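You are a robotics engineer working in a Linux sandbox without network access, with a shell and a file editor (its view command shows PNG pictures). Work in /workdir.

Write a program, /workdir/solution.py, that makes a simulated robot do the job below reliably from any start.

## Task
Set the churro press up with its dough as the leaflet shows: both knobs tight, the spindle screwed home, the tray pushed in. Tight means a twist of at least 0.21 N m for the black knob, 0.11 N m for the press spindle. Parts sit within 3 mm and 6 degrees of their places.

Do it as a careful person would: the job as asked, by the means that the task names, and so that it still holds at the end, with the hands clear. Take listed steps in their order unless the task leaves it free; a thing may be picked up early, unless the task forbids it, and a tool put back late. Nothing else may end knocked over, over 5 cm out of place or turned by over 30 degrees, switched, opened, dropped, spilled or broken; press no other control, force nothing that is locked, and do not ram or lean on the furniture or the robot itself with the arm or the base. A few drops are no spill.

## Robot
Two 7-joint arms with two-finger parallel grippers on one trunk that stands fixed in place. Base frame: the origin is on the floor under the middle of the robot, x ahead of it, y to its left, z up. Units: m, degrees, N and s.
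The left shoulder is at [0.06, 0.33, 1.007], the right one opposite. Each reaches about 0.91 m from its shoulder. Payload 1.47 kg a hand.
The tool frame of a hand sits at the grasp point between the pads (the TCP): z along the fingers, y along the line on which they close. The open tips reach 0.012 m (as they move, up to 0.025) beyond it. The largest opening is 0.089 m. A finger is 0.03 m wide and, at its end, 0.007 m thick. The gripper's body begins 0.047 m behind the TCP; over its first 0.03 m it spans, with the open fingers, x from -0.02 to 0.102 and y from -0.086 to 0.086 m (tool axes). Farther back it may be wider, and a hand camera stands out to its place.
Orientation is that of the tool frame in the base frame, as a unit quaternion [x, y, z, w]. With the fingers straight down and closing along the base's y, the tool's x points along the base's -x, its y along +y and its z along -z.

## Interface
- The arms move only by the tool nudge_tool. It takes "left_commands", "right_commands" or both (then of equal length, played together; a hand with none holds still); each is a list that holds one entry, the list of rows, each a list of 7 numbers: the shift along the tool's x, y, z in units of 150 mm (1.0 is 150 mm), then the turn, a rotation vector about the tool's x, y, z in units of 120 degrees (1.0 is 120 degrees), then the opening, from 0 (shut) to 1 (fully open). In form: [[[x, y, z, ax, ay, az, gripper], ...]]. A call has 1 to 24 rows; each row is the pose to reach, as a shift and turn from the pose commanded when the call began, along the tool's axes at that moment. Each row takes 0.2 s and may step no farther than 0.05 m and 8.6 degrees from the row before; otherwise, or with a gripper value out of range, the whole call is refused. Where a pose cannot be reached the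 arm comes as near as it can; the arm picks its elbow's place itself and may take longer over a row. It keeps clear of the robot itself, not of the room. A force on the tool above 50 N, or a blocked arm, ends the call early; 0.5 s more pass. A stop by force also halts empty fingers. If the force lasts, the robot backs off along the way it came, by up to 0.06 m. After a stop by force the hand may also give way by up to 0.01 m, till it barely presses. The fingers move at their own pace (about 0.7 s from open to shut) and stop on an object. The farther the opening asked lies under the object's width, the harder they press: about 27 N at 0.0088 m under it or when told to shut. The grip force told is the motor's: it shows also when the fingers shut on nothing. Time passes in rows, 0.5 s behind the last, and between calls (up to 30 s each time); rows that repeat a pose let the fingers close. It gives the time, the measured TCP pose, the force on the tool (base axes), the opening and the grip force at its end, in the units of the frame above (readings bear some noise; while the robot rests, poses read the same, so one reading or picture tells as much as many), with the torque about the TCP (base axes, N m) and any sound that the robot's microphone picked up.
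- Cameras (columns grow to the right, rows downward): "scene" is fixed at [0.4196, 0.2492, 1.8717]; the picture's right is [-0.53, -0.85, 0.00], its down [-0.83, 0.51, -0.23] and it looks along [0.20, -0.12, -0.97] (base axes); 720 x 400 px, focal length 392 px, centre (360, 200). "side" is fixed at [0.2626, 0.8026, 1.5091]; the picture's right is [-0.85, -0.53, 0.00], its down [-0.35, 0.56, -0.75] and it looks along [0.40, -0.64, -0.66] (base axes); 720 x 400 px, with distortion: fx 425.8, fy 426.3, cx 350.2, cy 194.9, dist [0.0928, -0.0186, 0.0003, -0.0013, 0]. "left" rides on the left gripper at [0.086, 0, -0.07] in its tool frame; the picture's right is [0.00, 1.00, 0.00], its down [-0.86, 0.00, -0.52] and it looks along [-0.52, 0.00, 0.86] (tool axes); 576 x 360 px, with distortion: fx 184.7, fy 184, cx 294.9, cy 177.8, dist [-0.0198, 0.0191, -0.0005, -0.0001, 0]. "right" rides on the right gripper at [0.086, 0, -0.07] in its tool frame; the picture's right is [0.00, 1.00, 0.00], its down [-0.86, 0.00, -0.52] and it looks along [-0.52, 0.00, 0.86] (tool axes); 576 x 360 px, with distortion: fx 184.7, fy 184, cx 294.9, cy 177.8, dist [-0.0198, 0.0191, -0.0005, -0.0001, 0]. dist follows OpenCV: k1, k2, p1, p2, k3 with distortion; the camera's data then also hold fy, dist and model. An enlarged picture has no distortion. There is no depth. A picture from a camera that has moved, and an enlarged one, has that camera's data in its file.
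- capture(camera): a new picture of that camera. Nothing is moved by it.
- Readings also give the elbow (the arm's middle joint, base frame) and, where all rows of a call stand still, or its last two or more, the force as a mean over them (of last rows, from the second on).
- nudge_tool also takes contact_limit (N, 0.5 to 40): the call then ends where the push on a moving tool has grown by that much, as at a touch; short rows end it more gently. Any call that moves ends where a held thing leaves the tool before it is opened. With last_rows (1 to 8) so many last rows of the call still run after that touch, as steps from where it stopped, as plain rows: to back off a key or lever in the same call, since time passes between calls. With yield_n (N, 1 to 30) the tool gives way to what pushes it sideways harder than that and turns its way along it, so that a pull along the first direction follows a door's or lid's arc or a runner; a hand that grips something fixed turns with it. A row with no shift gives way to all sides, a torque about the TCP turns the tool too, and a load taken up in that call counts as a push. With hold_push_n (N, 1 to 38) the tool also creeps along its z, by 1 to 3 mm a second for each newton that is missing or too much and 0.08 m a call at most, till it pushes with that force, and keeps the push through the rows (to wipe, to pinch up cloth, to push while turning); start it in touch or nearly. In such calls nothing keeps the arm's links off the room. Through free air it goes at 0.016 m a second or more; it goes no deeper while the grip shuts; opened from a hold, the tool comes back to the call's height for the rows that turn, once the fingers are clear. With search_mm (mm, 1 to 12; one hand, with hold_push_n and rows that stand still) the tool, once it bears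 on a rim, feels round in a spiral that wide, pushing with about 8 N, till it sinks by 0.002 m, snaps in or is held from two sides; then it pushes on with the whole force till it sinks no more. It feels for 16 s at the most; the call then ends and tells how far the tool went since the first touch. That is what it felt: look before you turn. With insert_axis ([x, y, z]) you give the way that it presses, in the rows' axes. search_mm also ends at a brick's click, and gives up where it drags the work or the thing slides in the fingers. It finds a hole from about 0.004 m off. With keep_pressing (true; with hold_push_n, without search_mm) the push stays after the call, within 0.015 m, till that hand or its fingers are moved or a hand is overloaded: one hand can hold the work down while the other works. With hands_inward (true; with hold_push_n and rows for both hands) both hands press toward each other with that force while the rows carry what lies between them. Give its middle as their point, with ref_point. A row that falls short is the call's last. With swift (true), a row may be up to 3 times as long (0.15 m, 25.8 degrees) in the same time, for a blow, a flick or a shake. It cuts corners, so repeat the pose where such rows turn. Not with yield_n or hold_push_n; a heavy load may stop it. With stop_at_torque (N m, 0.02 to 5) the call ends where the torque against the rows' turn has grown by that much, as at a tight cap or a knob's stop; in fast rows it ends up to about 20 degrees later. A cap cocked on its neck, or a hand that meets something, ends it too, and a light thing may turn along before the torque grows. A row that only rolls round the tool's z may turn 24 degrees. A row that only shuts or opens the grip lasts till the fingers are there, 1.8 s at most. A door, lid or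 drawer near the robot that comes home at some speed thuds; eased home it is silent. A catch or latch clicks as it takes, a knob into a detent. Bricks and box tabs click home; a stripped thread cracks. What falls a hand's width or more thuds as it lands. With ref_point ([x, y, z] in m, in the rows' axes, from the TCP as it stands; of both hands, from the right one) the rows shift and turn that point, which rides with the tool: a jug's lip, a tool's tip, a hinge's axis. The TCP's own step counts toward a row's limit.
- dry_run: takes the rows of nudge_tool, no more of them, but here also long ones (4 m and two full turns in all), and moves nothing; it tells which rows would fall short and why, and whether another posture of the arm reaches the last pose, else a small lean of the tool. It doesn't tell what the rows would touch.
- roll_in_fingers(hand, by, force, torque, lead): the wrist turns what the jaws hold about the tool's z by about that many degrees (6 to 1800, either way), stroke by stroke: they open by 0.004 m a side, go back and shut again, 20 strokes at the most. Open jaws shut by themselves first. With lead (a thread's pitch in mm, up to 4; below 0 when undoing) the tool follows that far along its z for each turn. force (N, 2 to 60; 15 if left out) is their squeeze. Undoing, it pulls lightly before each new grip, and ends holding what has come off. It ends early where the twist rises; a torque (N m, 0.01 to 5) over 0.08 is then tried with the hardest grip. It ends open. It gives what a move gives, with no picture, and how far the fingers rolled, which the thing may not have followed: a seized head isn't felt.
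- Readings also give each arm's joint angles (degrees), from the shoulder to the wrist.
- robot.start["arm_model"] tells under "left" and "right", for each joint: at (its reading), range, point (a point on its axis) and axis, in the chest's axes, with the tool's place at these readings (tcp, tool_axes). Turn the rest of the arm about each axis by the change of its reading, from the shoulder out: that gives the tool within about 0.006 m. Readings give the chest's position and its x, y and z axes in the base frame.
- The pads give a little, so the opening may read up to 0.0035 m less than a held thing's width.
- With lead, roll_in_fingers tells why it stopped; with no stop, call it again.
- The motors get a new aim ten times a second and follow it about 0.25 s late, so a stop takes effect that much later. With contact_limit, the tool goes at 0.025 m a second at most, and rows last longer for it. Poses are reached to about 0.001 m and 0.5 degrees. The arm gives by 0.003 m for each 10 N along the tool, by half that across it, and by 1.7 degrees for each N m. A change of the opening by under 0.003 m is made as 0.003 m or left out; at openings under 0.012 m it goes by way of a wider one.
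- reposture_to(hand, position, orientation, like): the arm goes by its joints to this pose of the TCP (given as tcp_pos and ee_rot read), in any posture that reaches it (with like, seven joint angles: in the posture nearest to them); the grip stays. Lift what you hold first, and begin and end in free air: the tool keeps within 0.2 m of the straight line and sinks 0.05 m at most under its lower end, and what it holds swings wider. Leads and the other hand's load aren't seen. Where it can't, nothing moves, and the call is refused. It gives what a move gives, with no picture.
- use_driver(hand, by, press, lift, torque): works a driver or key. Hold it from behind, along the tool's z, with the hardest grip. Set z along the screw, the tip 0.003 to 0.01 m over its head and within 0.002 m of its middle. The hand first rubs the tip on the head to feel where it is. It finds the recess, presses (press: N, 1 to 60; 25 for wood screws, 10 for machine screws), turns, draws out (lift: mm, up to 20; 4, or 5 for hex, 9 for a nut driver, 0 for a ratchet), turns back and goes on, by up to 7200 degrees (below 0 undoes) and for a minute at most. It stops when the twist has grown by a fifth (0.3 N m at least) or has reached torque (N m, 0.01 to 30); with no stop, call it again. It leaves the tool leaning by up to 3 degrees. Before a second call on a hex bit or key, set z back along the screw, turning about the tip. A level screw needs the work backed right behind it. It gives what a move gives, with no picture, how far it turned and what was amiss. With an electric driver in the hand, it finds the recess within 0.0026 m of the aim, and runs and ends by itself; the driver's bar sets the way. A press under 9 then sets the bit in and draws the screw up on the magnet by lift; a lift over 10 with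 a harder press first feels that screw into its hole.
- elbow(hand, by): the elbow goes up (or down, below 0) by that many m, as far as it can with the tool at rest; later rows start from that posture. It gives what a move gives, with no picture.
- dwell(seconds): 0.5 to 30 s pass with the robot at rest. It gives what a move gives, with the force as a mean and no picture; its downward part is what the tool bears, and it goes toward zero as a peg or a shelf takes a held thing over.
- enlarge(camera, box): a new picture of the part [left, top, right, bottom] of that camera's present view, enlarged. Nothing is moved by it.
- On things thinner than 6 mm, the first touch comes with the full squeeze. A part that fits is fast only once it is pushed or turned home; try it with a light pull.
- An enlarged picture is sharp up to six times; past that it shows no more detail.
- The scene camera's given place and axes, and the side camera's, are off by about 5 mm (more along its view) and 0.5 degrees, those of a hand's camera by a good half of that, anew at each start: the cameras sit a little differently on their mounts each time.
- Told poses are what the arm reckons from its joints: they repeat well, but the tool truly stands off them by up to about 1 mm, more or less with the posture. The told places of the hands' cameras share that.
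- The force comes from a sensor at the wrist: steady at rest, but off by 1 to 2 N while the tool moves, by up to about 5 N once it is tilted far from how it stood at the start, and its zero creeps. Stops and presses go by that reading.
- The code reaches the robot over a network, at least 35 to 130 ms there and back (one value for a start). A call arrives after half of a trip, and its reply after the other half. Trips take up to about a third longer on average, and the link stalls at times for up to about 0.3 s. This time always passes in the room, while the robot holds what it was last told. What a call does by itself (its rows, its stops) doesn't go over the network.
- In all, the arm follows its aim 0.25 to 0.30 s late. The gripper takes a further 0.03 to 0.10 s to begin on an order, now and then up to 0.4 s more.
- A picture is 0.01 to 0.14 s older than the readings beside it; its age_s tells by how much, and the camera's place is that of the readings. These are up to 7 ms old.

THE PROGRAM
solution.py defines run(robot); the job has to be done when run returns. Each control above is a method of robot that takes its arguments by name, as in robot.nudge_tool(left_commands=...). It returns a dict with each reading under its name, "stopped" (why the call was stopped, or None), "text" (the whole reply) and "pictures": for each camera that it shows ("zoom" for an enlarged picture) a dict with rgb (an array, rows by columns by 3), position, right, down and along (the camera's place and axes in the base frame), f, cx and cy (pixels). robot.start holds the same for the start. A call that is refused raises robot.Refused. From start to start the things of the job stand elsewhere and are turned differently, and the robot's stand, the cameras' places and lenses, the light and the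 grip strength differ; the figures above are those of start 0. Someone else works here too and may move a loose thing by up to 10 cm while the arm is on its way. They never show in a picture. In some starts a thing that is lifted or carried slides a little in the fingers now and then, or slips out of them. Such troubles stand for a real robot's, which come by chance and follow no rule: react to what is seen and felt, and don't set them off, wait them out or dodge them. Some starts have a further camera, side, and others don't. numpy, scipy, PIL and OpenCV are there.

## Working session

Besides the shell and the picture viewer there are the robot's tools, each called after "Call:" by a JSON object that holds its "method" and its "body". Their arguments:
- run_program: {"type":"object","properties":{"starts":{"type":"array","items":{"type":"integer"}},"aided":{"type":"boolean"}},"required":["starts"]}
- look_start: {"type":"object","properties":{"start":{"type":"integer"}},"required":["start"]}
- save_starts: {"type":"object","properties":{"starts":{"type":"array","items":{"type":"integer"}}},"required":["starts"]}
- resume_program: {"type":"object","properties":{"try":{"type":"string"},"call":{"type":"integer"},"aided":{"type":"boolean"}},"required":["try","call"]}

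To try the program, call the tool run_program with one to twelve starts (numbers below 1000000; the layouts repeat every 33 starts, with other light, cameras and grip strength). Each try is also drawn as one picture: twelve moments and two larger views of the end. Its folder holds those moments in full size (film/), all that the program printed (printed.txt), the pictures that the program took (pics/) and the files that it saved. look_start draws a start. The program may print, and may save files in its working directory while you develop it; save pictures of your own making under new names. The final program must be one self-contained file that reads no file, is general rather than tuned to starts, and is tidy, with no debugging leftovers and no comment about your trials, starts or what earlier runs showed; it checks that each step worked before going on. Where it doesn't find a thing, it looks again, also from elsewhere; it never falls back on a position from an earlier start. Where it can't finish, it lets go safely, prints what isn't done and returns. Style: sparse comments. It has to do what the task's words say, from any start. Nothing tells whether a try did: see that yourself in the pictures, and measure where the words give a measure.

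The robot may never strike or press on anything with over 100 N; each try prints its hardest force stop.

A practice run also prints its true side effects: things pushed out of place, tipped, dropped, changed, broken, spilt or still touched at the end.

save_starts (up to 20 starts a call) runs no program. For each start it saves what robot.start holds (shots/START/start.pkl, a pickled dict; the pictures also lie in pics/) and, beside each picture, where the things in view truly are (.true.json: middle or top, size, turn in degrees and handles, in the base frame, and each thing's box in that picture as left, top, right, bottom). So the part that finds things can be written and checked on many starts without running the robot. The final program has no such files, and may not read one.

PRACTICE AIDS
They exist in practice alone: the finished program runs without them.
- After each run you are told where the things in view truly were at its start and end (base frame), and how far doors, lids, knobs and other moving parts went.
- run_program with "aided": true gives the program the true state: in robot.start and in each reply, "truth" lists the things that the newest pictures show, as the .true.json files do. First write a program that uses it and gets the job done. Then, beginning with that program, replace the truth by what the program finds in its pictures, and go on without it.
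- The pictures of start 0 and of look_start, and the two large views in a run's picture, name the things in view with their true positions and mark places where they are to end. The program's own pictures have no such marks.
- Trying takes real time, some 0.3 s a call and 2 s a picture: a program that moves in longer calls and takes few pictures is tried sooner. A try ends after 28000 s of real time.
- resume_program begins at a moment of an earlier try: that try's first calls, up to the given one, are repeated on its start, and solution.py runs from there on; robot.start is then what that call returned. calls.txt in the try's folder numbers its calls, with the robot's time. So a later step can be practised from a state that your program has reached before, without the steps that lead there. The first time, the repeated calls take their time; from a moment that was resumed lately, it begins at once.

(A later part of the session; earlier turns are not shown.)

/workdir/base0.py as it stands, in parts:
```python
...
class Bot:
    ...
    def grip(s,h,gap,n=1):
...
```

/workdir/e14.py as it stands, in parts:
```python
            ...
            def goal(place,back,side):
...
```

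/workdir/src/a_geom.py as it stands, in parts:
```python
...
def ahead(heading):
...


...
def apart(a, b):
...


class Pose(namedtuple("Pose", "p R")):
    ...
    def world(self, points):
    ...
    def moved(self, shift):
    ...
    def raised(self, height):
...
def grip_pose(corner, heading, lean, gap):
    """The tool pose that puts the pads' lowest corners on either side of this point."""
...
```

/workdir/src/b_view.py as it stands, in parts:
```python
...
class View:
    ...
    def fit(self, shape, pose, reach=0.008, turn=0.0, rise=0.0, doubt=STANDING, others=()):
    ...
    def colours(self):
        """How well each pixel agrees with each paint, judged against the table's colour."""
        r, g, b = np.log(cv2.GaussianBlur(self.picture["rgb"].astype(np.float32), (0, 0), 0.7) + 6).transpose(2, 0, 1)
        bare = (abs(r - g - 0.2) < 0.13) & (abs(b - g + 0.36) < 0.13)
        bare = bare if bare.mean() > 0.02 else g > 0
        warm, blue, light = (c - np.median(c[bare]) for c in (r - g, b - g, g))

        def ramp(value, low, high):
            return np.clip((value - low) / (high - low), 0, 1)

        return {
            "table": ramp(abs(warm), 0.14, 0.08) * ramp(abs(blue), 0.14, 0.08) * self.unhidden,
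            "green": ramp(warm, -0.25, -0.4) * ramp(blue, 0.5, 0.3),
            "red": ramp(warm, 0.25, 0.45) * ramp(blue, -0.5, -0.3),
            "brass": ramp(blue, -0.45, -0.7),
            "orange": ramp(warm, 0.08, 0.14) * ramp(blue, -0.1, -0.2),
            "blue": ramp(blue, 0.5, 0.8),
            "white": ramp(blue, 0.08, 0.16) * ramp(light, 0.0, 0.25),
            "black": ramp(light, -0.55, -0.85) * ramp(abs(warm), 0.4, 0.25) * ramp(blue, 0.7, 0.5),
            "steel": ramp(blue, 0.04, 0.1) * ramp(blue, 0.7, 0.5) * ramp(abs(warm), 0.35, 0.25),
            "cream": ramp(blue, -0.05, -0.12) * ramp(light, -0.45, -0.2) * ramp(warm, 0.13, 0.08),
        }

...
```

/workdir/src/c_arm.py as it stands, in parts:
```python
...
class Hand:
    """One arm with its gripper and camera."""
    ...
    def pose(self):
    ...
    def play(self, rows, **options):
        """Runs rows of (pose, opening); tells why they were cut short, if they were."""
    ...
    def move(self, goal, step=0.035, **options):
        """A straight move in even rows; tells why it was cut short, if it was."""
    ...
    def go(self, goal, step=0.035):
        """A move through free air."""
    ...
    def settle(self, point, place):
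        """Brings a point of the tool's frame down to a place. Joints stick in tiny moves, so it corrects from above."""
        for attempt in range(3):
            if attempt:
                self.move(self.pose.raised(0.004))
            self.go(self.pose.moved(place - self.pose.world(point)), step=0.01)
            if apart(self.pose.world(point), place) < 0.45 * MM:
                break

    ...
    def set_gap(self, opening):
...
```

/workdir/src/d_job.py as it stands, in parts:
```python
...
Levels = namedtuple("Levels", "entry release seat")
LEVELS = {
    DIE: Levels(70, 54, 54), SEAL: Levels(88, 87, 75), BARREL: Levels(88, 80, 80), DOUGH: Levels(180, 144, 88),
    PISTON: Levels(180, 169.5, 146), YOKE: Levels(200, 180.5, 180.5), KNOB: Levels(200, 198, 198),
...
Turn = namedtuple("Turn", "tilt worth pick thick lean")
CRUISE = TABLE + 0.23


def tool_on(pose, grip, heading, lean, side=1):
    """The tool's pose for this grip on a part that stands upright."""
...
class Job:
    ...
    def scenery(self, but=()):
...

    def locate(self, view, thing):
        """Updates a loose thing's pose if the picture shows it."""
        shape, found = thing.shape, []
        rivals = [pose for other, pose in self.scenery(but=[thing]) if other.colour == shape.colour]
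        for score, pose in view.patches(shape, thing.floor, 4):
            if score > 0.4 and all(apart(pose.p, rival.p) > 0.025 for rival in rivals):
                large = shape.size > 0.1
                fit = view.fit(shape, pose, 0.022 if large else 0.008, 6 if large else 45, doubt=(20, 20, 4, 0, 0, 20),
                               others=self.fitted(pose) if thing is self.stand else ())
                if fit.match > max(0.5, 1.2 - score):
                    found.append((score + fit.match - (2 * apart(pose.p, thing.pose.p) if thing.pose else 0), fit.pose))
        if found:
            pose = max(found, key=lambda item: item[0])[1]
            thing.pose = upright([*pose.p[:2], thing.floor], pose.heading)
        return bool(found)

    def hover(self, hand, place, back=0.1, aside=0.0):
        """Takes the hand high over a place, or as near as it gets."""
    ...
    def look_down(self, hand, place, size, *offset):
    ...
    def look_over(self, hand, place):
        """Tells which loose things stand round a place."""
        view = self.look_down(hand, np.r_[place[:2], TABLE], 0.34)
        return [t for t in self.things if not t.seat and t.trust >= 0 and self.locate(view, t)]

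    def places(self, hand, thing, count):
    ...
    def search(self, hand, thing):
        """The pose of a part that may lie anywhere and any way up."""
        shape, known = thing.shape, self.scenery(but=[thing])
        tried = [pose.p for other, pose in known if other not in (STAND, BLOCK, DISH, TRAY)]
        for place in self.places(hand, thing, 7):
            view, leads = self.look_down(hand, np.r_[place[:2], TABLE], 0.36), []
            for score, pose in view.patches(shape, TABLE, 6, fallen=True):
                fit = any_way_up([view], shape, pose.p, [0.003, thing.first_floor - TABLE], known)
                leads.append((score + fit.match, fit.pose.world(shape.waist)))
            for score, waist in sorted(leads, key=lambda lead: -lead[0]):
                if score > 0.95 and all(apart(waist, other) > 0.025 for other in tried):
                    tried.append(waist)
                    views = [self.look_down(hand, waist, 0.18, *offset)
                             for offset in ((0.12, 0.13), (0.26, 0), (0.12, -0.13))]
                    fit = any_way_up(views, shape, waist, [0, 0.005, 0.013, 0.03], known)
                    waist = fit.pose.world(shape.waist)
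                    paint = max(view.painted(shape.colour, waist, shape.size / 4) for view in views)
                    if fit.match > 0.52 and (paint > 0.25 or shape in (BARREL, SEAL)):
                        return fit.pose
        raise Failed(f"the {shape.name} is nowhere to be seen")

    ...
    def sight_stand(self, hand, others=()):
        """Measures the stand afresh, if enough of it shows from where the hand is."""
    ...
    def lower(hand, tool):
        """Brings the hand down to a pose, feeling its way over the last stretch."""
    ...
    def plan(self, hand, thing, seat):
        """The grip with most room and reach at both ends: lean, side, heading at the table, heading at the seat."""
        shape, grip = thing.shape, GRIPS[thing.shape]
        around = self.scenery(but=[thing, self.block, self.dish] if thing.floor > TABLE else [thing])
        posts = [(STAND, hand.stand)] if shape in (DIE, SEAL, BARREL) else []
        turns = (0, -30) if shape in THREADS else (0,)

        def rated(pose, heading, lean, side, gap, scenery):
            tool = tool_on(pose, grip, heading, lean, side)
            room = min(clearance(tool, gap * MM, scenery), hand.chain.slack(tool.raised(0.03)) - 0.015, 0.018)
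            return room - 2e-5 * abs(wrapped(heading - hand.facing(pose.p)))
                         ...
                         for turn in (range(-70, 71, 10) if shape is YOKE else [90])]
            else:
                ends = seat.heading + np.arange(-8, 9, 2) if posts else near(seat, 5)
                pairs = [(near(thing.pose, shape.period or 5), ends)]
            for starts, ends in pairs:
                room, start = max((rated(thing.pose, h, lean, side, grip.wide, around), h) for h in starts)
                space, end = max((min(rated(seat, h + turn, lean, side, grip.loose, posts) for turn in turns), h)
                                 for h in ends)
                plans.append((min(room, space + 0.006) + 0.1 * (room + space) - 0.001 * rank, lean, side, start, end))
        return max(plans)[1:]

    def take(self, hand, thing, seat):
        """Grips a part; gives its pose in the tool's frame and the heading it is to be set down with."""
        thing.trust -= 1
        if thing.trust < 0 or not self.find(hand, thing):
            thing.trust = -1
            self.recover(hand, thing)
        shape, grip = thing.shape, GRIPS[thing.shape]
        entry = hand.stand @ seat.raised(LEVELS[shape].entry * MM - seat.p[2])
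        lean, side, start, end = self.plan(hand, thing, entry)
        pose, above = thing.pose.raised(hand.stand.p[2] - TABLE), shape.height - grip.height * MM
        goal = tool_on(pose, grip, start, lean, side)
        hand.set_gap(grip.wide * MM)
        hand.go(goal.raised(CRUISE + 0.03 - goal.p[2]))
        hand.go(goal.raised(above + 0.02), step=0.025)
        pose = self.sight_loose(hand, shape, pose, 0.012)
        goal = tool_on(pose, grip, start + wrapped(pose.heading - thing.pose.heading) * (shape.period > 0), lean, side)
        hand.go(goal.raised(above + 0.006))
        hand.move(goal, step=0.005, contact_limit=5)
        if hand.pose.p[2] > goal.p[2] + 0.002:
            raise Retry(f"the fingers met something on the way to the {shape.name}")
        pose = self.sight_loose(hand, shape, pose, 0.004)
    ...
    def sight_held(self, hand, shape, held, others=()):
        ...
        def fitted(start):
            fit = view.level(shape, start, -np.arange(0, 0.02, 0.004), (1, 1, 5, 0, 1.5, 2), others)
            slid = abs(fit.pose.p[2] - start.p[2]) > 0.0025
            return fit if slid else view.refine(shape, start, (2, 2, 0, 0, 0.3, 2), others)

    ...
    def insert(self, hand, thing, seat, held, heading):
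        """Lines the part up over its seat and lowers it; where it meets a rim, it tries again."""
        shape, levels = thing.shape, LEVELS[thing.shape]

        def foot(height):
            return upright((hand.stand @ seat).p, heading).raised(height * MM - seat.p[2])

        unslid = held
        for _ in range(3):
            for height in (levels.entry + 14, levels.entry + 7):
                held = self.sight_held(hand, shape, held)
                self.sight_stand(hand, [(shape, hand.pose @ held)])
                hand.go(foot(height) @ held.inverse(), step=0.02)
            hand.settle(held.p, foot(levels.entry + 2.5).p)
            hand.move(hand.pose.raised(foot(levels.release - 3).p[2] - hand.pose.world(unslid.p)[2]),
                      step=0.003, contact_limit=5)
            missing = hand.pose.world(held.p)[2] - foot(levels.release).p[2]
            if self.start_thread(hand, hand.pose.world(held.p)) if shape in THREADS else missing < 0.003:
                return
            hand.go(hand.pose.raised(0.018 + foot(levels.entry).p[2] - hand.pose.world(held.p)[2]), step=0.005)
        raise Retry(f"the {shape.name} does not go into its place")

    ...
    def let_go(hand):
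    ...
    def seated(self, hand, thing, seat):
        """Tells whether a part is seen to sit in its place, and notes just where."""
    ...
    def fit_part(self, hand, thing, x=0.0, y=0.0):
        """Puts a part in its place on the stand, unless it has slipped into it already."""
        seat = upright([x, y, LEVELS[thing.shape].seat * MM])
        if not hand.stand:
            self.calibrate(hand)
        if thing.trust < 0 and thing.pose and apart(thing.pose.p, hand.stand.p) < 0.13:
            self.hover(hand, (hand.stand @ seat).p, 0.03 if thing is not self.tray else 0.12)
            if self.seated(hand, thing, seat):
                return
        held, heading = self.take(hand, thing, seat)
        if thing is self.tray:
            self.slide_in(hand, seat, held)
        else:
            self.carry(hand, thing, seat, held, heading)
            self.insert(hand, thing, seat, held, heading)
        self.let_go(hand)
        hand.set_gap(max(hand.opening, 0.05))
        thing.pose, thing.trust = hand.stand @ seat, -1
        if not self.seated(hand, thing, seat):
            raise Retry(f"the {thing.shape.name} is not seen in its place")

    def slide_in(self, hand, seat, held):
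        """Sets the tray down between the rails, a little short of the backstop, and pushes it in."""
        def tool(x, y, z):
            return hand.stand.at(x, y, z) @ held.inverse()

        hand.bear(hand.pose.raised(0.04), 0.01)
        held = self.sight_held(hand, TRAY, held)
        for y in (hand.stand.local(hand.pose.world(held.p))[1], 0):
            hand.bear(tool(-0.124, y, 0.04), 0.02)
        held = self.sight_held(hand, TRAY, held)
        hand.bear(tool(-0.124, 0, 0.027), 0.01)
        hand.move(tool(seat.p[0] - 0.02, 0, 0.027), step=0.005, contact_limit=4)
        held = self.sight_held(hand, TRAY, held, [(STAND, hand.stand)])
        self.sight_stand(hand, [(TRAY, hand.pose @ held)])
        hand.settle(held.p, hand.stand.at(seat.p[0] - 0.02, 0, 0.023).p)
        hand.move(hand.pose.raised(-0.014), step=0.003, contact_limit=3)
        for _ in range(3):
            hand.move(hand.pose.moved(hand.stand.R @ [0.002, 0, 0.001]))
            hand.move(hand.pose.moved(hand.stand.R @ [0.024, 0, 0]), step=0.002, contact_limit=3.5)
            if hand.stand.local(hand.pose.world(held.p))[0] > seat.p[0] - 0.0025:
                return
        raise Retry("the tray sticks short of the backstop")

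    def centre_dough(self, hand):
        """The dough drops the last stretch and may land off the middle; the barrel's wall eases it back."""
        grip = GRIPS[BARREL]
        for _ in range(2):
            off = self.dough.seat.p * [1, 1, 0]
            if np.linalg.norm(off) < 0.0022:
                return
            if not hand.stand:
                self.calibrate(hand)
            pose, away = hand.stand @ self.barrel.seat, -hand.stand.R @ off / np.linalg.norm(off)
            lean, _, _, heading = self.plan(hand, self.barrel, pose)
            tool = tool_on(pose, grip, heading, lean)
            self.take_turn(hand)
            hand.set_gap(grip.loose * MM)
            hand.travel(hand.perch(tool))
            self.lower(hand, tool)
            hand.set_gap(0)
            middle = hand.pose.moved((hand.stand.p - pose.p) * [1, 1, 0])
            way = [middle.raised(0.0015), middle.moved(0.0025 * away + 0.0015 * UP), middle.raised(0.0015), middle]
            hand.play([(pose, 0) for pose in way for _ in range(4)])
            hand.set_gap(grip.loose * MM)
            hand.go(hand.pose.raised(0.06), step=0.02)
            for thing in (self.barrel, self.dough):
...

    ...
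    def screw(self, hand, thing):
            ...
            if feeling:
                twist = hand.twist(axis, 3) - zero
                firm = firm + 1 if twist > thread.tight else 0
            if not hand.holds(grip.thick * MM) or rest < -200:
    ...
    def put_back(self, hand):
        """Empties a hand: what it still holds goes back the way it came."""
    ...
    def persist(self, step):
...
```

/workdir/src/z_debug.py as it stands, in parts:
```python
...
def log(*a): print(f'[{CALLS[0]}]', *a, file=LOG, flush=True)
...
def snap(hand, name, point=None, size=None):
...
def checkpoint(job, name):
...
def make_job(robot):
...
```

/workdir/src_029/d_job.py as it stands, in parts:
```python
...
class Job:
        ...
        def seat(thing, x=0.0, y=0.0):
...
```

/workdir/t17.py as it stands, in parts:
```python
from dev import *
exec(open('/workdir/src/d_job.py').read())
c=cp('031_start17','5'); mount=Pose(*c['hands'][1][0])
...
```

```bash
cd /workdir && cp -r src src_031 && python3 - <<'E'
import re
def sub(f,a,b):
    s=open(f).read(); assert s.count(a)==1,(a,s.count(a)); open(f,'w').write(s.replace(a,b))
J='src/d_job.py'; V='src/b_view.py'; A='src/c_arm.py'
sub(V,'''"black": ramp(light, -0.55, -0.85) * ramp(abs(warm), 0.4, 0.25) * ramp(blue, 0.7, 0.5),''',
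'''"black": ramp(light, -0.55, -0.85) * ramp(abs(warm), 0.4, 0.25) * ramp(abs(blue - 0.15), 0.55, 0.35),''')
sub(J,'''    def locate(self, view, thing):
        """Updates a loose thing's pose if the picture shows it."""
        shape, found = thing.shape, []
        rivals = [pose for other, pose in self.scenery(but=[thing]) if other.colour == shape.colour]
''','''    def lookalikes(self, thing):
        """The places of the other parts of this one's colour."""
        return [pose.p for other, pose in self.scenery(but=[thing, self.stand, self.tray])
                if other.colour == thing.shape.colour]

    def locate(self, view, thing, taken):
        """Updates a loose thing's pose if the picture shows it, away from the places already taken."""
        shape, found, rivals = thing.shape, [], taken + self.lookalikes(thing)
''')
sub(J,'all(apart(pose.p, rival.p) > 0.025 for rival in rivals)','all(apart(pose.p, rival) > 0.025 for rival in rivals)')
sub(J,'''        view = self.look_down(hand, np.r_[place[:2], TABLE], 0.34)
        return [t for t in self.things if not t.seat and t.trust >= 0 and self.locate(view, t)]
''','''        view, seen = self.look_down(hand, np.r_[place[:2], TABLE], 0.34), []
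        for thing in self.things:
            taken = [other.pose.p for other in seen if other.shape not in SUPPORTS]
            if not thing.seat and thing.trust >= 0 and self.locate(view, thing, taken):
                seen.append(thing)
        return seen
''')
sub(J,'''        shape, known = thing.shape, self.scenery(but=[thing])
        tried = [pose.p for other, pose in known if other not in (STAND, BLOCK, DISH, TRAY)]
''','''        shape, known, tried = thing.shape, self.scenery(but=[thing]), self.lookalikes(thing)
''')
sub(J,'CRUISE = TABLE + 0.23\n','CRUISE = TABLE + 0.23\nSUPPORTS = (STAND, BLOCK, DISH)\n')
E
python3 t17.py | head -4; grep -n "lookalikes" src/d_job.py
```

```text
runs/031_start17/pics/258_zoom.png
131:    def lookalikes(self, thing):
138:        shape, found, rivals = thing.shape, [], taken + self.lookalikes(thing)
189:        shape, known, tried = thing.shape, self.scenery(but=[thing]), self.lookalikes(thing)Traceback (most recent call last):
  File "/workdir/t17.py", line 12, in <module>
    if not t.seat and job.locate(v,t): print(t.shape.name,fp(t.pose))
                      ~~~~~~~~~~^^^^^
TypeError: Job.locate() missing 1 required positional argument: 'taken'
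```

```bash
cd /workdir && python3 - <<'E'
def sub(f,a,b):
    s=open(f).read(); assert s.count(a)==1,(a,s.count(a)); open(f,'w').write(s.replace(a,b))
J='src/d_job.py'; V='src/b_view.py'; A='src/c_arm.py'
# adaptive opening
sub(J,'''        """The grip with most room and reach at both ends: lean, side, heading at the table, heading at the seat."""
''','''        """The grip with most room and reach at both ends."""
''')
sub(J,'''                plans.append((min(room, space + 0.006) + 0.1 * (room + space) - 0.001 * rank, lean, side, start, end))
        return max(plans)[1:]
''','''                opening = np.clip(grip.wide * MM + 2 * (room - 0.004), grip.loose * MM, grip.wide * MM)
                plans.append((min(room, space + 0.006) + 0.1 * (room + space) - 0.001 * rank,
                              Plan(lean, side, start, end, opening)))
        return max(plans)[1]
''')
sub(J,'''CRUISE = TABLE''','''# The hand's lean, the side of the part that it takes, its headings at the table and at the seat, its opening.
Plan = namedtuple("Plan", "lean side start end opening")
CRUISE = TABLE''')
sub(J,'''        lean, side, start, end = self.plan(hand, thing, entry)''','''        lean, side, start, end, opening = self.plan(hand, thing, entry)''')
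sub(J,'''        hand.set_gap(grip.wide * MM)
        hand.go(goal.raised(CRUISE''','''        hand.set_gap(opening)
        hand.go(goal.raised(CRUISE''')
sub(J,'''            lean, _, _, heading = self.plan(hand, self.barrel, pose)
            tool = tool_on(pose, grip, heading, lean)
''','''            plan = self.plan(hand, self.barrel, pose)
            tool = tool_on(pose, grip, plan.end, plan.lean)
''')
# slide
sub(J,'''            slid = abs(fit.pose.p[2] - start.p[2]) > 0.0025
''','''            slid = not -0.0025 < fit.pose.p[2] - start.p[2] < 0.004
''')
# tray
sub(J,'''        for _ in range(3):
            hand.move(hand.pose.moved(hand.stand.R @ [0.002, 0, 0.001]))''','''        for leeway in (0.002, 0.0035, 0.005):
            hand.move(hand.pose.moved(hand.stand.R @ [0.002, 0, 0.001]))''')
sub(J,'seat.p[0] - 0.0025:','seat.p[0] - leeway:')
sub(J,'''        if thing.trust < 0 and thing.pose and apart(thing.pose.p, hand.stand.p) < 0.13:
            self.hover(hand, (hand.stand @ seat).p, 0.03 if thing is not self.tray else 0.12)
            if self.seated(hand, thing, seat):
                return
''','''        near = thing.trust < 0 and thing.pose and apart(thing.pose.p, hand.stand.p) < 0.13
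        if near or thing is self.tray:
            self.hover(hand, (hand.stand @ seat).p, 0.12 if thing is self.tray else 0.03)
            self.sight_stand(hand)
        if near and thing is self.seal:
            self.ease_seal(hand)
        if near and self.seated(hand, thing, seat):
            return
''')
sub(J,'''        self.let_go(hand)
        hand.set_gap(max(hand.opening, 0.05))
''','''        self.let_go(hand)
        if thing is not self.seal:
            hand.set_gap(max(hand.opening, 0.05))
''')
sub(J,'''    def slide_in(self''','''    def ease_seal(self, hand):
        """The seal may hang on the die's boss; the shut fingers go round just over the boss and sweep it off."""
        def tool(x, y, z=0.09):
            return grip_pose(hand.stand.at(x, y, z).p, hand.stand.heading, 38, 0)

        hand.set_gap(0)
        self.lower(hand, tool(0, 0))
        turn = [tool(0.018 * x * share, 0.016 * y * share) for angle in range(0, 690, 30)
                for (x, y, _), share in [(ahead(angle), min(1.0, 0.5 + angle / 600))]]
        hand.play([(pose, 0) for pose in turn], contact_limit=8)
        hand.move(tool(0, 0))
        hand.go(tool(0, 0, 0.14))
        hand.set_gap(0.05)

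    def slide_in(self''')
sub(J,'SEAL: Levels(88, 87, 75)','SEAL: Levels(87.5, 93, 75)')
sub(J,'''twist > thread.tight else 0''','''twist > thread.tight * (1 if rest > -90 else 0.85) else 0''')
sub(A,'''            self.go(self.pose.moved(place - self.pose.world(point)), step=0.01)''',
'''            share = 0.6 if attempt else 1.0
            self.go(self.pose.moved((place - self.pose.world(point)) * [share, share, 1]), step=0.01)''')
E
sed -i 's/job.locate(v,t)/job.locate(v,t,[])/' t17.py; python3 t17.py | head -5; cat e16.py
```

```text
runs/031_start17/pics/258_zoom.png
yoke [ 768.53 -239.03  740.  ] h28.3 t0.0
knob [ 616.66 -111.49  740.  ] h-17.3 t0.0
tray [679.22 -13.03 740.  ] h-6.9 t0.0
0.87 [ 618. -112.  740.] h-0.0 t0.0 0.7
def run(robot):
    job=make_job(robot)
    try:
        for i,(name,step) in enumerate(job.steps()):
            if i==4:
                WATCH[:]=['chilled dough','press barrel','star die','barrel seal']
                o=job.dough.seat.p; log('BEFORE',o/MM)
                if np.linalg.norm(o[:2])<0.0024: job.dough.seat=upright([*(o[:2]/np.linalg.norm(o[:2])*0.0025),o[2]])
            log('STEP',i,name); job.persist(step); checkpoint(job,str(i))
            if i==4: log('AFTER',job.dough.seat.p/MM,job.barrel.seat.p/MM); break
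        log('DONE')
    except Exception: log(traceback.format_exc())
```

```bash
cd /workdir && python3 - <<'E'
def sub(f,a,b):
    s=open(f).read(); assert s.count(a)==1,(a,s.count(a)); open(f,'w').write(s.replace(a,b))
J='src/d_job.py'
sub(J,'''        turn = [tool(0.018 * x * share, 0.016 * y * share) for angle in range(0, 690, 30)
                for (x, y, _), share in [(ahead(angle), min(1.0, 0.5 + angle / 600))]]
        hand.play([(pose, 0) for pose in turn], contact_limit=8)
''','''        hand.play([(tool(0.017 * x, 0.016 * y), 0) for x, y, _ in map(ahead, range(0, 420, 20))], contact_limit=5)
''')
E
cat >> src/z_debug.py <<'E'
def _settle(s, point, place, inner=Hand.settle):
    go, errs = s.go, []
    def g(*a, **k):
        go(*a, **k); errs.append(((s.pose.world(point) - place) / MM).round(1).tolist())
    s.go = g
    try: inner(s, point, place)
    finally: del s.go
    log('SETTLE', errs)
Hand.settle = _settle
E
cat > e17.py <<'E'
def run(robot):
    job=make_job(robot)
    try:
        steps=list(job.steps()); job.persist(steps[0][1]); checkpoint(job,'0')
        rng=np.random.default_rng(int(job.left.stand.p[0]*1e7))
        off=ahead(rng.uniform(0,360))*rng.uniform(1.2,3.2)*MM; log('OFFSET',job.left.stand.R.T@off/MM)
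        inner=Hand.settle; Hand.settle=lambda s,p,q: inner(s,p,q+off)
        try: steps[1][1]()
        except Retry as e: log('RETRY first',e)
        Hand.settle=inner; h=job.left
        snap(h,'before',h.stand.at(z=.08).p,.1); checkpoint(job,'a')
        job.seal.seat=None; job.seal.trust=-1
        job.put_back(h); steps[1][1]()
        snap(h,'after',h.stand.at(z=.08).p,.1)
        log('DONE')
    except Exception: log(traceback.format_exc())
E
python3 build.py e17.py
```

```text
(no output)
```

Call:
{"method": "run_program", "body": {"starts": [33,34,35,36,37,38,39,40,41,42,43,44], "aided": true}}

```text
start 33: the program ran to its end; ended at 113 s after 87 calls; force stops 0; side effects: none; picture: runs/033_start33/film.png
truly, at the start (base frame, m): press stand middle [0.705, 0.122, 0.84], turned -89.0 degrees; star die middle [0.681, 0.407, 0.771], turned -95.0 degrees; barrel seal middle [0.686, 0.546, 0.742], turned -106.0 degrees; press barrel middle [0.558, 0.255, 0.79], turned -105.0 degrees; chilled dough middle [0.648, -0.345, 0.773], turned -51.0 degrees; press piston middle [0.549, 0.428, 0.755], turned -65.0 degrees; press yoke middle [0.819, -0.208, 0.753], turned -113.0 degrees; catch tray middle [0.659, -0.055, 0.75], turned -79.0 degrees; black knob middle [0.576, -0.218, 0.751], turned -83.0 degrees; black knob middle [0.644, -0.191, 0.751], turned -83.0 degrees; press spindle middle [0.673, 0.307, 0.796], turned -95.0 degrees; dough dish middle [0.648, -0.345, 0.743], turned -51.0 degrees
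truly, at the end (base frame, m): press stand middle [0.705, 0.122, 0.84], turned -89.0 degrees; star die middle [0.73, 0.123, 0.811], turned -84.0 degrees; barrel seal middle [0.73, 0.123, 0.818], turned -130.0 degrees; press barrel middle [0.558, 0.255, 0.79], turned -105.0 degrees; chilled dough middle [0.648, -0.345, 0.773], turned -51.0 degrees; press piston middle [0.549, 0.428, 0.755], turned -65.0 degrees; press yoke middle [0.819, -0.208, 0.753], turned -113.0 degrees; catch tray middle [0.659, -0.055, 0.75], turned -79.0 degrees; black knob middle [0.576, -0.218, 0.751], turned -83.0 degrees; black knob middle [0.644, -0.191, 0.751], turned -83.0 degrees; press spindle middle [0.673, 0.307, 0.796], turned -95.0 degrees; parts block middle [0.677, 0.357, 0.755], turned -95.0 degrees; leaflet middle [0.983, 0.381, 0.873], turned -88.0 degrees; dough dish middle [0.648, -0.345, 0.743], turned -51.0 degrees

start 34: the program ran to its end; ended at 125 s after 102 calls; force stops 0; side effects: none; picture: runs/033_start34/film.png
truly, at the start (base frame, m): press stand middle [0.655, 0.078, 0.84], turned -89.0 degrees; star die middle [0.74, 0.473, 0.771], turned -82.0 degrees; barrel seal middle [0.591, 0.555, 0.742], turned -57.0 degrees; press barrel middle [0.71, 0.227, 0.79], turned -110.0 degrees; chilled dough middle [0.643, -0.316, 0.773], turned -123.0 degrees; press piston middle [0.57, 0.423, 0.755], turned -67.0 degrees; press yoke middle [0.792, -0.14, 0.753], turned -86.0 degrees; catch tray middle [0.64, -0.09, 0.75], turned -86.0 degrees; black knob middle [0.689, -0.215, 0.751], turned -117.0 degrees; black knob middle [0.538, -0.2, 0.751], turned -85.0 degrees; press spindle middle [0.754, 0.374, 0.796], turned -82.0 degrees
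truly, at the end (base frame, m): press stand middle [0.655, 0.078, 0.84], turned -89.0 degrees; star die middle [0.68, 0.078, 0.811], turned -96.0 degrees; barrel seal middle [0.681, 0.077, 0.825], turned 129.0 degrees; press barrel middle [0.71, 0.227, 0.79], turned -110.0 degrees; chilled dough middle [0.643, -0.316, 0.773], turned -123.0 degrees; press piston middle [0.568, 0.423, 0.755], turned -67.0 degrees; press yoke middle [0.792, -0.14, 0.753], turned -86.0 degrees; catch tray middle [0.64, -0.09, 0.75], turned -86.0 degrees; black knob middle [0.689, -0.215, 0.751], turned -117.0 degrees; black knob middle [0.538, -0.2, 0.751], turned -85.0 degrees; press spindle middle [0.754, 0.374, 0.796], turned -82.0 degrees; dough dish middle [0.643, -0.316, 0.743], turned -123.0 degrees; parts block middle [0.746, 0.423, 0.755], turned -82.0 degrees; leaflet middle [1.054, 0.282, 0.873], turned -80.0 degrees

start 35: the program ran to its end; ended at 128 s after 89 calls; force stops 0; side effects: none; picture: runs/033_start35/film.png
truly, at the start (base frame, m): press stand middle [0.656, 0.078, 0.84], turned -84.0 degrees; star die middle [0.834, 0.429, 0.771], turned -104.0 degrees; barrel seal middle [0.689, 0.536, 0.742], turned -58.0 degrees; press barrel middle [0.62, 0.275, 0.79], turned -69.0 degrees; chilled dough middle [0.607, -0.294, 0.773], turned -99.0 degrees; press piston middle [0.7, 0.412, 0.755], turned -92.0 degrees; press yoke middle [0.74, -0.238, 0.753], turned -81.0 degrees; catch tray middle [0.619, -0.089, 0.75], turned -93.0 degrees; black knob middle [0.576, -0.195, 0.751], turned -62.0 degrees; black knob middle [0.659, -0.176, 0.751], turned -98.0 degrees; press spindle middle [0.809, 0.332, 0.796], turned -104.0 degrees
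truly, at the end (base frame, m): press stand middle [0.656, 0.078, 0.84], turned -84.0 degrees; star die middle [0.681, 0.08, 0.811], turned -83.0 degrees; barrel seal middle [0.68, 0.08, 0.818], turned -80.0 degrees; press barrel middle [0.62, 0.275, 0.79], turned -69.0 degrees; chilled dough middle [0.607, -0.294, 0.773], turned -99.0 degrees; press piston middle [0.7, 0.412, 0.755], turned -92.0 degrees; press yoke middle [0.74, -0.238, 0.753], turned -81.0 degrees; catch tray middle [0.619, -0.089, 0.75], turned -93.0 degrees; black knob middle [0.576, -0.195, 0.751], turned -62.0 degrees; black knob middle [0.659, -0.176, 0.751], turned -98.0 degrees; press spindle middle [0.809, 0.332, 0.796], turned -104.0 degrees; parts block middle [0.821, 0.381, 0.755], turned -104.0 degrees; dough dish middle [0.607, -0.294, 0.743], turned -99.0 degrees; leaflet middle [0.996, 0.288, 0.873], turned -91.0 degrees

start 36: the program ran to its end; ended at 149 s after 111 calls; force stops 0; side effects: none; picture: runs/033_start36/film.png
truly, at the start (base frame, m): press stand middle [0.663, 0.096, 0.84], turned -94.0 degrees; star die middle [0.744, 0.372, 0.771], turned -72.0 degrees; barrel seal middle [0.571, 0.476, 0.742], turned -78.0 degrees; press barrel middle [0.575, 0.327, 0.79], turned -112.0 degrees; chilled dough middle [0.584, -0.279, 0.773], turned -56.0 degrees; press piston middle [0.647, 0.429, 0.755], turned -113.0 degrees; press yoke middle [0.739, -0.223, 0.753], turned -118.0 degrees; catch tray middle [0.702, -0.08, 0.75], turned -85.0 degrees; black knob middle [0.55, -0.125, 0.751], turned -82.0 degrees; black knob middle [0.63, -0.176, 0.751], turned -94.0 degrees; press spindle middle [0.775, 0.277, 0.796], turned -72.0 degrees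; dough dish middle [0.584, -0.279, 0.743], turned -56.0 degrees; parts block middle [0.759, 0.325, 0.755], turned -72.0 degrees
truly, at the end (base frame, m): press stand middle [0.663, 0.096, 0.84], turned -94.0 degrees; star die middle [0.688, 0.094, 0.811], turned -82.0 degrees; barrel seal middle [0.688, 0.094, 0.818], turned -110.0 degrees; press barrel middle [0.575, 0.327, 0.79], turned -112.0 degrees; chilled dough middle [0.584, -0.279, 0.773], turned -56.0 degrees; press piston middle [0.647, 0.429, 0.755], turned -113.0 degrees; press yoke middle [0.739, -0.223, 0.753], turned -118.0 degrees; catch tray middle [0.702, -0.08, 0.75], turned -85.0 degrees; black knob middle [0.55, -0.125, 0.751], turned -82.0 degrees; black knob middle [0.63, -0.176, 0.751], turned -94.0 degrees; press spindle middle [0.775, 0.277, 0.796], turned -71.0 degrees; parts block middle [0.759, 0.325, 0.755], turned -71.0 degrees; dough dish middle [0.584, -0.279, 0.743], turned -56.0 degrees; leaflet middle [1.038, 0.243, 0.873], turned -83.0 degrees
Starting this step over: the left hand did not get there (stopped in row 5 (left hand): the held thing left the tool; the commanded pose is now the measured one).

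start 37: the program ran to its end; ended at 121 s after 89 calls; force stops 0; side effects: none; picture: runs/033_start37/film.png
truly, at the start (base frame, m): press stand middle [0.686, 0.117, 0.84], turned -117.0 degrees; star die middle [0.759, 0.487, 0.771], turned -103.0 degrees; barrel seal middle [0.546, 0.417, 0.742], turned -93.0 degrees; press barrel middle [0.622, 0.287, 0.79], turned -77.0 degrees; chilled dough middle [0.677, -0.293, 0.773], turned -114.0 degrees; press piston middle [0.646, 0.411, 0.755], turned -71.0 degrees; press yoke middle [0.794, -0.205, 0.753], turned -75.0 degrees; catch tray middle [0.64, -0.083, 0.75], turned -98.0 degrees; black knob middle [0.582, -0.199, 0.751], turned -72.0 degrees; black knob middle [0.695, -0.18, 0.751], turned -97.0 degrees; press spindle middle [0.737, 0.389, 0.796], turned -103.0 degrees
truly, at the end (base frame, m): press stand middle [0.686, 0.117, 0.84], turned -117.0 degrees; star die middle [0.709, 0.105, 0.811], turned -119.0 degrees; barrel seal middle [0.71, 0.105, 0.818], turned -120.0 degrees; press barrel middle [0.622, 0.287, 0.79], turned -77.0 degrees; chilled dough middle [0.677, -0.293, 0.773], turned -114.0 degrees; press piston middle [0.646, 0.411, 0.755], turned -71.0 degrees; press yoke middle [0.794, -0.205, 0.753], turned -75.0 degrees; catch tray middle [0.64, -0.083, 0.75], turned -98.0 degrees; black knob middle [0.582, -0.199, 0.751], turned -72.0 degrees; black knob middle [0.695, -0.18, 0.751], turned -97.0 degrees; press spindle middle [0.737, 0.389, 0.796], turned -103.0 degrees; parts block middle [0.748, 0.438, 0.755], turned -103.0 degrees; leaflet middle [0.953, 0.381, 0.873], turned -81.0 degrees; dough dish middle [0.677, -0.293, 0.743], turned -114.0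 degrees

start 38: the program ran to its end; ended at 121 s after 87 calls; force stops 0; side effects: none; picture: runs/033_start38/film.png
truly, at the start (base frame, m): press stand middle [0.64, 0.111, 0.84], turned -65.0 degrees; star die middle [0.687, 0.482, 0.771], turned -56.0 degrees; barrel seal middle [0.568, 0.49, 0.742], turned -95.0 degrees; press barrel middle [0.563, 0.316, 0.79], turned -102.0 degrees; chilled dough middle [0.691, -0.327, 0.773], turned -111.0 degrees; press piston middle [0.543, 0.399, 0.755], turned -90.0 degrees; press yoke middle [0.797, -0.142, 0.753], turned -95.0 degrees; catch tray middle [0.643, -0.094, 0.75], turned -79.0 degrees; black knob middle [0.574, -0.203, 0.751], turned -68.0 degrees; black knob middle [0.644, -0.196, 0.751], turned -94.0 degrees; press spindle middle [0.742, 0.399, 0.796], turned -56.0 degrees; parts block middle [0.715, 0.441, 0.755], turned -56.0 degrees
truly, at the end (base frame, m): press stand middle [0.64, 0.111, 0.84], turned -65.0 degrees; star die middle [0.663, 0.121, 0.811], turned -47.0 degrees; barrel seal middle [0.662, 0.12, 0.818], turned -88.0 degrees; press barrel middle [0.563, 0.316, 0.79], turned -102.0 degrees; chilled dough middle [0.691, -0.327, 0.773], turned -111.0 degrees; press piston middle [0.543, 0.399, 0.755], turned -90.0 degrees; press yoke middle [0.797, -0.142, 0.753], turned -95.0 degrees; catch tray middle [0.643, -0.094, 0.75], turned -79.0 degrees; black knob middle [0.574, -0.203, 0.751], turned -68.0 degrees; black knob middle [0.644, -0.196, 0.751], turned -94.0 degrees; press spindle middle [0.742, 0.399, 0.796], turned -56.0 degrees; parts block middle [0.714, 0.44, 0.755], turned -56.0 degrees; dough dish middle [0.691, -0.327, 0.743], turned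 -111.0 degrees; leaflet middle [1.01, 0.345, 0.873], turned -97.0 degrees

start 39: the program ran to its end; ended at 121 s after 87 calls; force stops 0; side effects: none; picture: runs/033_start39/film.png
truly, at the start (base frame, m): press stand middle [0.7, 0.09, 0.84], turned -103.0 degrees; star die middle [0.728, 0.485, 0.771], turned -110.0 degrees; barrel seal middle [0.561, 0.457, 0.742], turned -119.0 degrees; press barrel middle [0.668, 0.266, 0.79], turned -103.0 degrees; chilled dough middle [0.595, -0.319, 0.773], turned -107.0 degrees; press piston middle [0.566, 0.314, 0.755], turned -98.0 degrees; press yoke middle [0.738, -0.254, 0.753], turned -113.0 degrees; catch tray middle [0.756, -0.106, 0.75], turned -83.0 degrees; black knob middle [0.571, -0.103, 0.751], turned -79.0 degrees; black knob middle [0.579, -0.178, 0.751], turned -85.0 degrees; press spindle middle [0.693, 0.392, 0.796], turned -110.0 degrees
truly, at the end (base frame, m): press stand middle [0.7, 0.09, 0.84], turned -103.0 degrees; star die middle [0.724, 0.083, 0.811], turned -103.0 degrees; barrel seal middle [0.724, 0.083, 0.818], turned -154.0 degrees; press barrel middle [0.668, 0.266, 0.79], turned -103.0 degrees; chilled dough middle [0.595, -0.319, 0.773], turned -107.0 degrees; press piston middle [0.566, 0.314, 0.755], turned -98.0 degrees; press yoke middle [0.738, -0.254, 0.753], turned -113.0 degrees; catch tray middle [0.756, -0.106, 0.75], turned -83.0 degrees; black knob middle [0.571, -0.103, 0.751], turned -79.0 degrees; black knob middle [0.579, -0.178, 0.751], turned -85.0 degrees; press spindle middle [0.693, 0.392, 0.796], turned -110.0 degrees; dough dish middle [0.595, -0.319, 0.743], turned -107.0 degrees; parts block middle [0.71, 0.439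, 0.755], turned -110.0 degrees; leaflet middle [0.909, 0.448, 0.873], turned -93.0 degrees

start 40: the program ran to its end; ended at 153 s after 116 calls; force stops 0; side effects: none; picture: runs/033_start40/film.png
truly, at the start (base frame, m): press stand middle [0.707, 0.13, 0.84], turned -98.0 degrees; star die middle [0.679, 0.464, 0.771], turned -77.0 degrees; barrel seal middle [0.68, 0.563, 0.742], turned -90.0 degrees; press barrel middle [0.563, 0.29, 0.79], turned -78.0 degrees; chilled dough middle [0.622, -0.292, 0.773], turned -88.0 degrees; press piston middle [0.584, 0.414, 0.755], turned -93.0 degrees; press yoke middle [0.745, -0.266, 0.753], turned -58.0 degrees; catch tray middle [0.683, -0.057, 0.75], turned -94.0 degrees; black knob middle [0.56, -0.15, 0.751], turned -129.0 degrees; black knob middle [0.564, -0.211, 0.751], turned -91.0 degrees; press spindle middle [0.702, 0.367, 0.796], turned -77.0 degrees; dough dish middle [0.622, -0.292, 0.743], turned -88.0 degrees
truly, at the end (base frame, m): press stand middle [0.707, 0.13, 0.84], turned -98.0 degrees; star die middle [0.732, 0.127, 0.811], turned -91.0 degrees; barrel seal middle [0.732, 0.126, 0.818], turned 176.0 degrees; press barrel middle [0.563, 0.29, 0.79], turned -78.0 degrees; chilled dough middle [0.622, -0.292, 0.773], turned -88.0 degrees; press piston middle [0.584, 0.414, 0.755], turned -93.0 degrees; press yoke middle [0.745, -0.266, 0.753], turned -58.0 degrees; catch tray middle [0.683, -0.057, 0.75], turned -94.0 degrees; black knob middle [0.56, -0.15, 0.751], turned -129.0 degrees; black knob middle [0.564, -0.211, 0.751], turned -91.0 degrees; press spindle middle [0.702, 0.367, 0.796], turned -77.0 degrees; parts block middle [0.69, 0.416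, 0.755], turned -77.0 degrees; leaflet middle [1.041, 0.299, 0.873], turned -96.0 degrees; dough dish middle [0.622, -0.292, 0.743], turned -88.0 degrees
Starting this step over: the left hand did not get there (stopped in row 5 (left hand): the held thing left the tool; the commanded pose is now the measured one).

start 41: the program ran to its end; ended at 97 s after 72 calls; force stops 0; side effects: none; picture: runs/033_start41/film.png
truly, at the start (base frame, m): press stand middle [0.68, 0.145, 0.84], turned -86.0 degrees; star die middle [0.71, 0.479, 0.771], turned -80.0 degrees; barrel seal middle [0.621, 0.495, 0.742], turned -89.0 degrees; press barrel middle [0.602, 0.317, 0.79], turned -102.0 degrees; chilled dough middle [0.602, -0.303, 0.773], turned -99.0 degrees; press piston middle [0.615, 0.398, 0.755], turned -95.0 degrees; press yoke middle [0.717, -0.233, 0.753], turned -74.0 degrees; catch tray middle [0.63, -0.051, 0.75], turned -81.0 degrees; black knob middle [0.547, -0.203, 0.751], turned -79.0 degrees; black knob middle [0.612, -0.139, 0.751], turned -106.0 degrees; press spindle middle [0.728, 0.381, 0.796], turned -80.0 degrees; dough dish middle [0.602, -0.303, 0.743], turned -99.0 degrees
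truly, at the end (base frame, m): press stand middle [0.68, 0.145, 0.84], turned -86.0 degrees; star die middle [0.705, 0.146, 0.811], turned -86.0 degrees; barrel seal middle [0.621, 0.495, 0.742], turned -89.0 degrees; press barrel middle [0.602, 0.317, 0.79], turned -102.0 degrees; chilled dough middle [0.602, -0.303, 0.773], turned -99.0 degrees; press piston middle [0.615, 0.398, 0.755], turned -95.0 degrees; press yoke middle [0.717, -0.233, 0.753], turned -74.0 degrees; catch tray middle [0.63, -0.051, 0.75], turned -81.0 degrees; black knob middle [0.547, -0.203, 0.751], turned -79.0 degrees; black knob middle [0.612, -0.139, 0.751], turned -106.0 degrees; press spindle middle [0.728, 0.38, 0.796], turned -80.0 degrees; parts block middle [0.719, 0.429, 0.755], turned -80.0 degrees; dough dish middle [0.602, -0.303, 0.743], turned -99.0 degrees; leaflet middle [1.03, 0.396, 0.873], turned -73.0 degrees

start 42: the program ran to its end; ended at 122 s after 96 calls; force stops 0; side effects: none; picture: runs/033_start42/film.png
truly, at the start (base frame, m): press stand middle [0.712, 0.12, 0.84], turned -72.0 degrees; star die middle [0.734, 0.462, 0.771], turned -99.0 degrees; barrel seal middle [0.618, 0.476, 0.742], turned -105.0 degrees; press barrel middle [0.559, 0.198, 0.79], turned -82.0 degrees; chilled dough middle [0.66, -0.327, 0.773], turned -83.0 degrees; press piston middle [0.563, 0.299, 0.755], turned -75.0 degrees; press yoke middle [0.794, -0.215, 0.753], turned -120.0 degrees; catch tray middle [0.716, -0.068, 0.75], turned -88.0 degrees; black knob middle [0.55, -0.121, 0.751], turned -77.0 degrees; black knob middle [0.699, -0.21, 0.751], turned -94.0 degrees; press spindle middle [0.718, 0.364, 0.796], turned -99.0 degrees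; dough dish middle [0.66, -0.327, 0.743], turned -83.0 degrees
truly, at the end (base frame, m): press stand middle [0.712, 0.12, 0.84], turned -72.0 degrees; star die middle [0.736, 0.127, 0.811], turned -72.0 degrees; barrel seal middle [0.736, 0.126, 0.818], turned 174.0 degrees; press barrel middle [0.559, 0.198, 0.79], turned -82.0 degrees; chilled dough middle [0.66, -0.327, 0.773], turned -83.0 degrees; press piston middle [0.563, 0.299, 0.755], turned -75.0 degrees; press yoke middle [0.794, -0.215, 0.753], turned -120.0 degrees; catch tray middle [0.716, -0.068, 0.75], turned -88.0 degrees; black knob middle [0.55, -0.121, 0.751], turned -77.0 degrees; black knob middle [0.699, -0.21, 0.751], turned -94.0 degrees; press spindle middle [0.718, 0.363, 0.796], turned -99.0 degrees; parts block middle [0.726, 0.413, 0.755], turned -99.0 degrees; dough dish middle [0.66, -0.327, 0.743], turned -83.0 degrees; leaflet middle [1.04, 0.335, 0.873], turned -75.0 degrees

start 43: the program ran to its end; ended at 111 s after 83 calls; force stops 0; side effects: none; picture: runs/033_start43/film.png
truly, at the start (base frame, m): press stand middle [0.655, 0.106, 0.84], turned -65.0 degrees; star die middle [0.723, 0.389, 0.771], turned -105.0 degrees; barrel seal middle [0.679, 0.528, 0.742], turned -66.0 degrees; press barrel middle [0.568, 0.306, 0.79], turned -75.0 degrees; chilled dough middle [0.631, -0.275, 0.773], turned -120.0 degrees; press piston middle [0.576, 0.438, 0.755], turned -95.0 degrees; press yoke middle [0.755, -0.213, 0.753], turned -89.0 degrees; catch tray middle [0.623, -0.107, 0.75], turned -89.0 degrees; black knob middle [0.568, -0.181, 0.751], turned -92.0 degrees; black knob middle [0.618, -0.184, 0.751], turned -90.0 degrees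; press spindle middle [0.697, 0.292, 0.796], turned -105.0 degrees; parts block middle [0.71, 0.34, 0.755], turned -105.0 degrees
truly, at the end (base frame, m): press stand middle [0.655, 0.106, 0.84], turned -65.0 degrees; star die middle [0.677, 0.117, 0.811], turned -65.0 degrees; barrel seal middle [0.677, 0.116, 0.818], turned -62.0 degrees; press barrel middle [0.568, 0.306, 0.79], turned -75.0 degrees; chilled dough middle [0.631, -0.275, 0.773], turned -120.0 degrees; press piston middle [0.576, 0.438, 0.755], turned -95.0 degrees; press yoke middle [0.755, -0.213, 0.753], turned -89.0 degrees; catch tray middle [0.623, -0.107, 0.75], turned -89.0 degrees; black knob middle [0.568, -0.181, 0.751], turned -92.0 degrees; black knob middle [0.618, -0.184, 0.751], turned -90.0 degrees; press spindle middle [0.697, 0.292, 0.796], turned -105.0 degrees; parts block middle [0.71, 0.34, 0.755], turned -105.0 degrees; dough dish middle [0.631, -0.275, 0.743], turned -120.0 degrees; leaflet middle [0.937, 0.463, 0.873], turned -75.0 degrees

start 44: the program ran to its end; ended at 119 s after 89 calls; force stops 0; side effects: none; picture: runs/033_start44/film.png
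truly, at the start (base frame, m): press stand middle [0.666, 0.116, 0.84], turned -124.0 degrees; star die middle [0.77, 0.463, 0.771], turned -122.0 degrees; barrel seal middle [0.616, 0.482, 0.742], turned -99.0 degrees; press barrel middle [0.612, 0.317, 0.79], turned -63.0 degrees; chilled dough middle [0.601, -0.337, 0.773], turned -116.0 degrees; press piston middle [0.624, 0.408, 0.755], turned -89.0 degrees; press yoke middle [0.81, -0.161, 0.753], turned -64.0 degrees; catch tray middle [0.616, -0.094, 0.75], turned -96.0 degrees; black knob middle [0.557, -0.184, 0.751], turned -74.0 degrees; black knob middle [0.642, -0.192, 0.751], turned -114.0 degrees; press spindle middle [0.717, 0.379, 0.796], turned -122.0 degrees; dough dish middle [0.601, -0.337, 0.743], turned -116.0 degrees
truly, at the end (base frame, m): press stand middle [0.666, 0.116, 0.84], turned -124.0 degrees; star die middle [0.687, 0.102, 0.811], turned -127.0 degrees; barrel seal middle [0.687, 0.102, 0.818], turned -147.0 degrees; press barrel middle [0.612, 0.317, 0.79], turned -63.0 degrees; chilled dough middle [0.601, -0.337, 0.773], turned -116.0 degrees; press piston middle [0.624, 0.408, 0.755], turned -89.0 degrees; press yoke middle [0.81, -0.161, 0.753], turned -64.0 degrees; catch tray middle [0.616, -0.094, 0.75], turned -96.0 degrees; black knob middle [0.557, -0.184, 0.751], turned -74.0 degrees; black knob middle [0.642, -0.192, 0.751], turned -114.0 degrees; press spindle middle [0.717, 0.378, 0.796], turned -122.0 degrees; dough dish middle [0.601, -0.337, 0.743], turned -116.0 degrees; parts block middle [0.743, 0.421, 0.755], turned -122.0 degrees; leaflet middle [0.991, 0.407, 0.873], turned -78.0 degrees
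```

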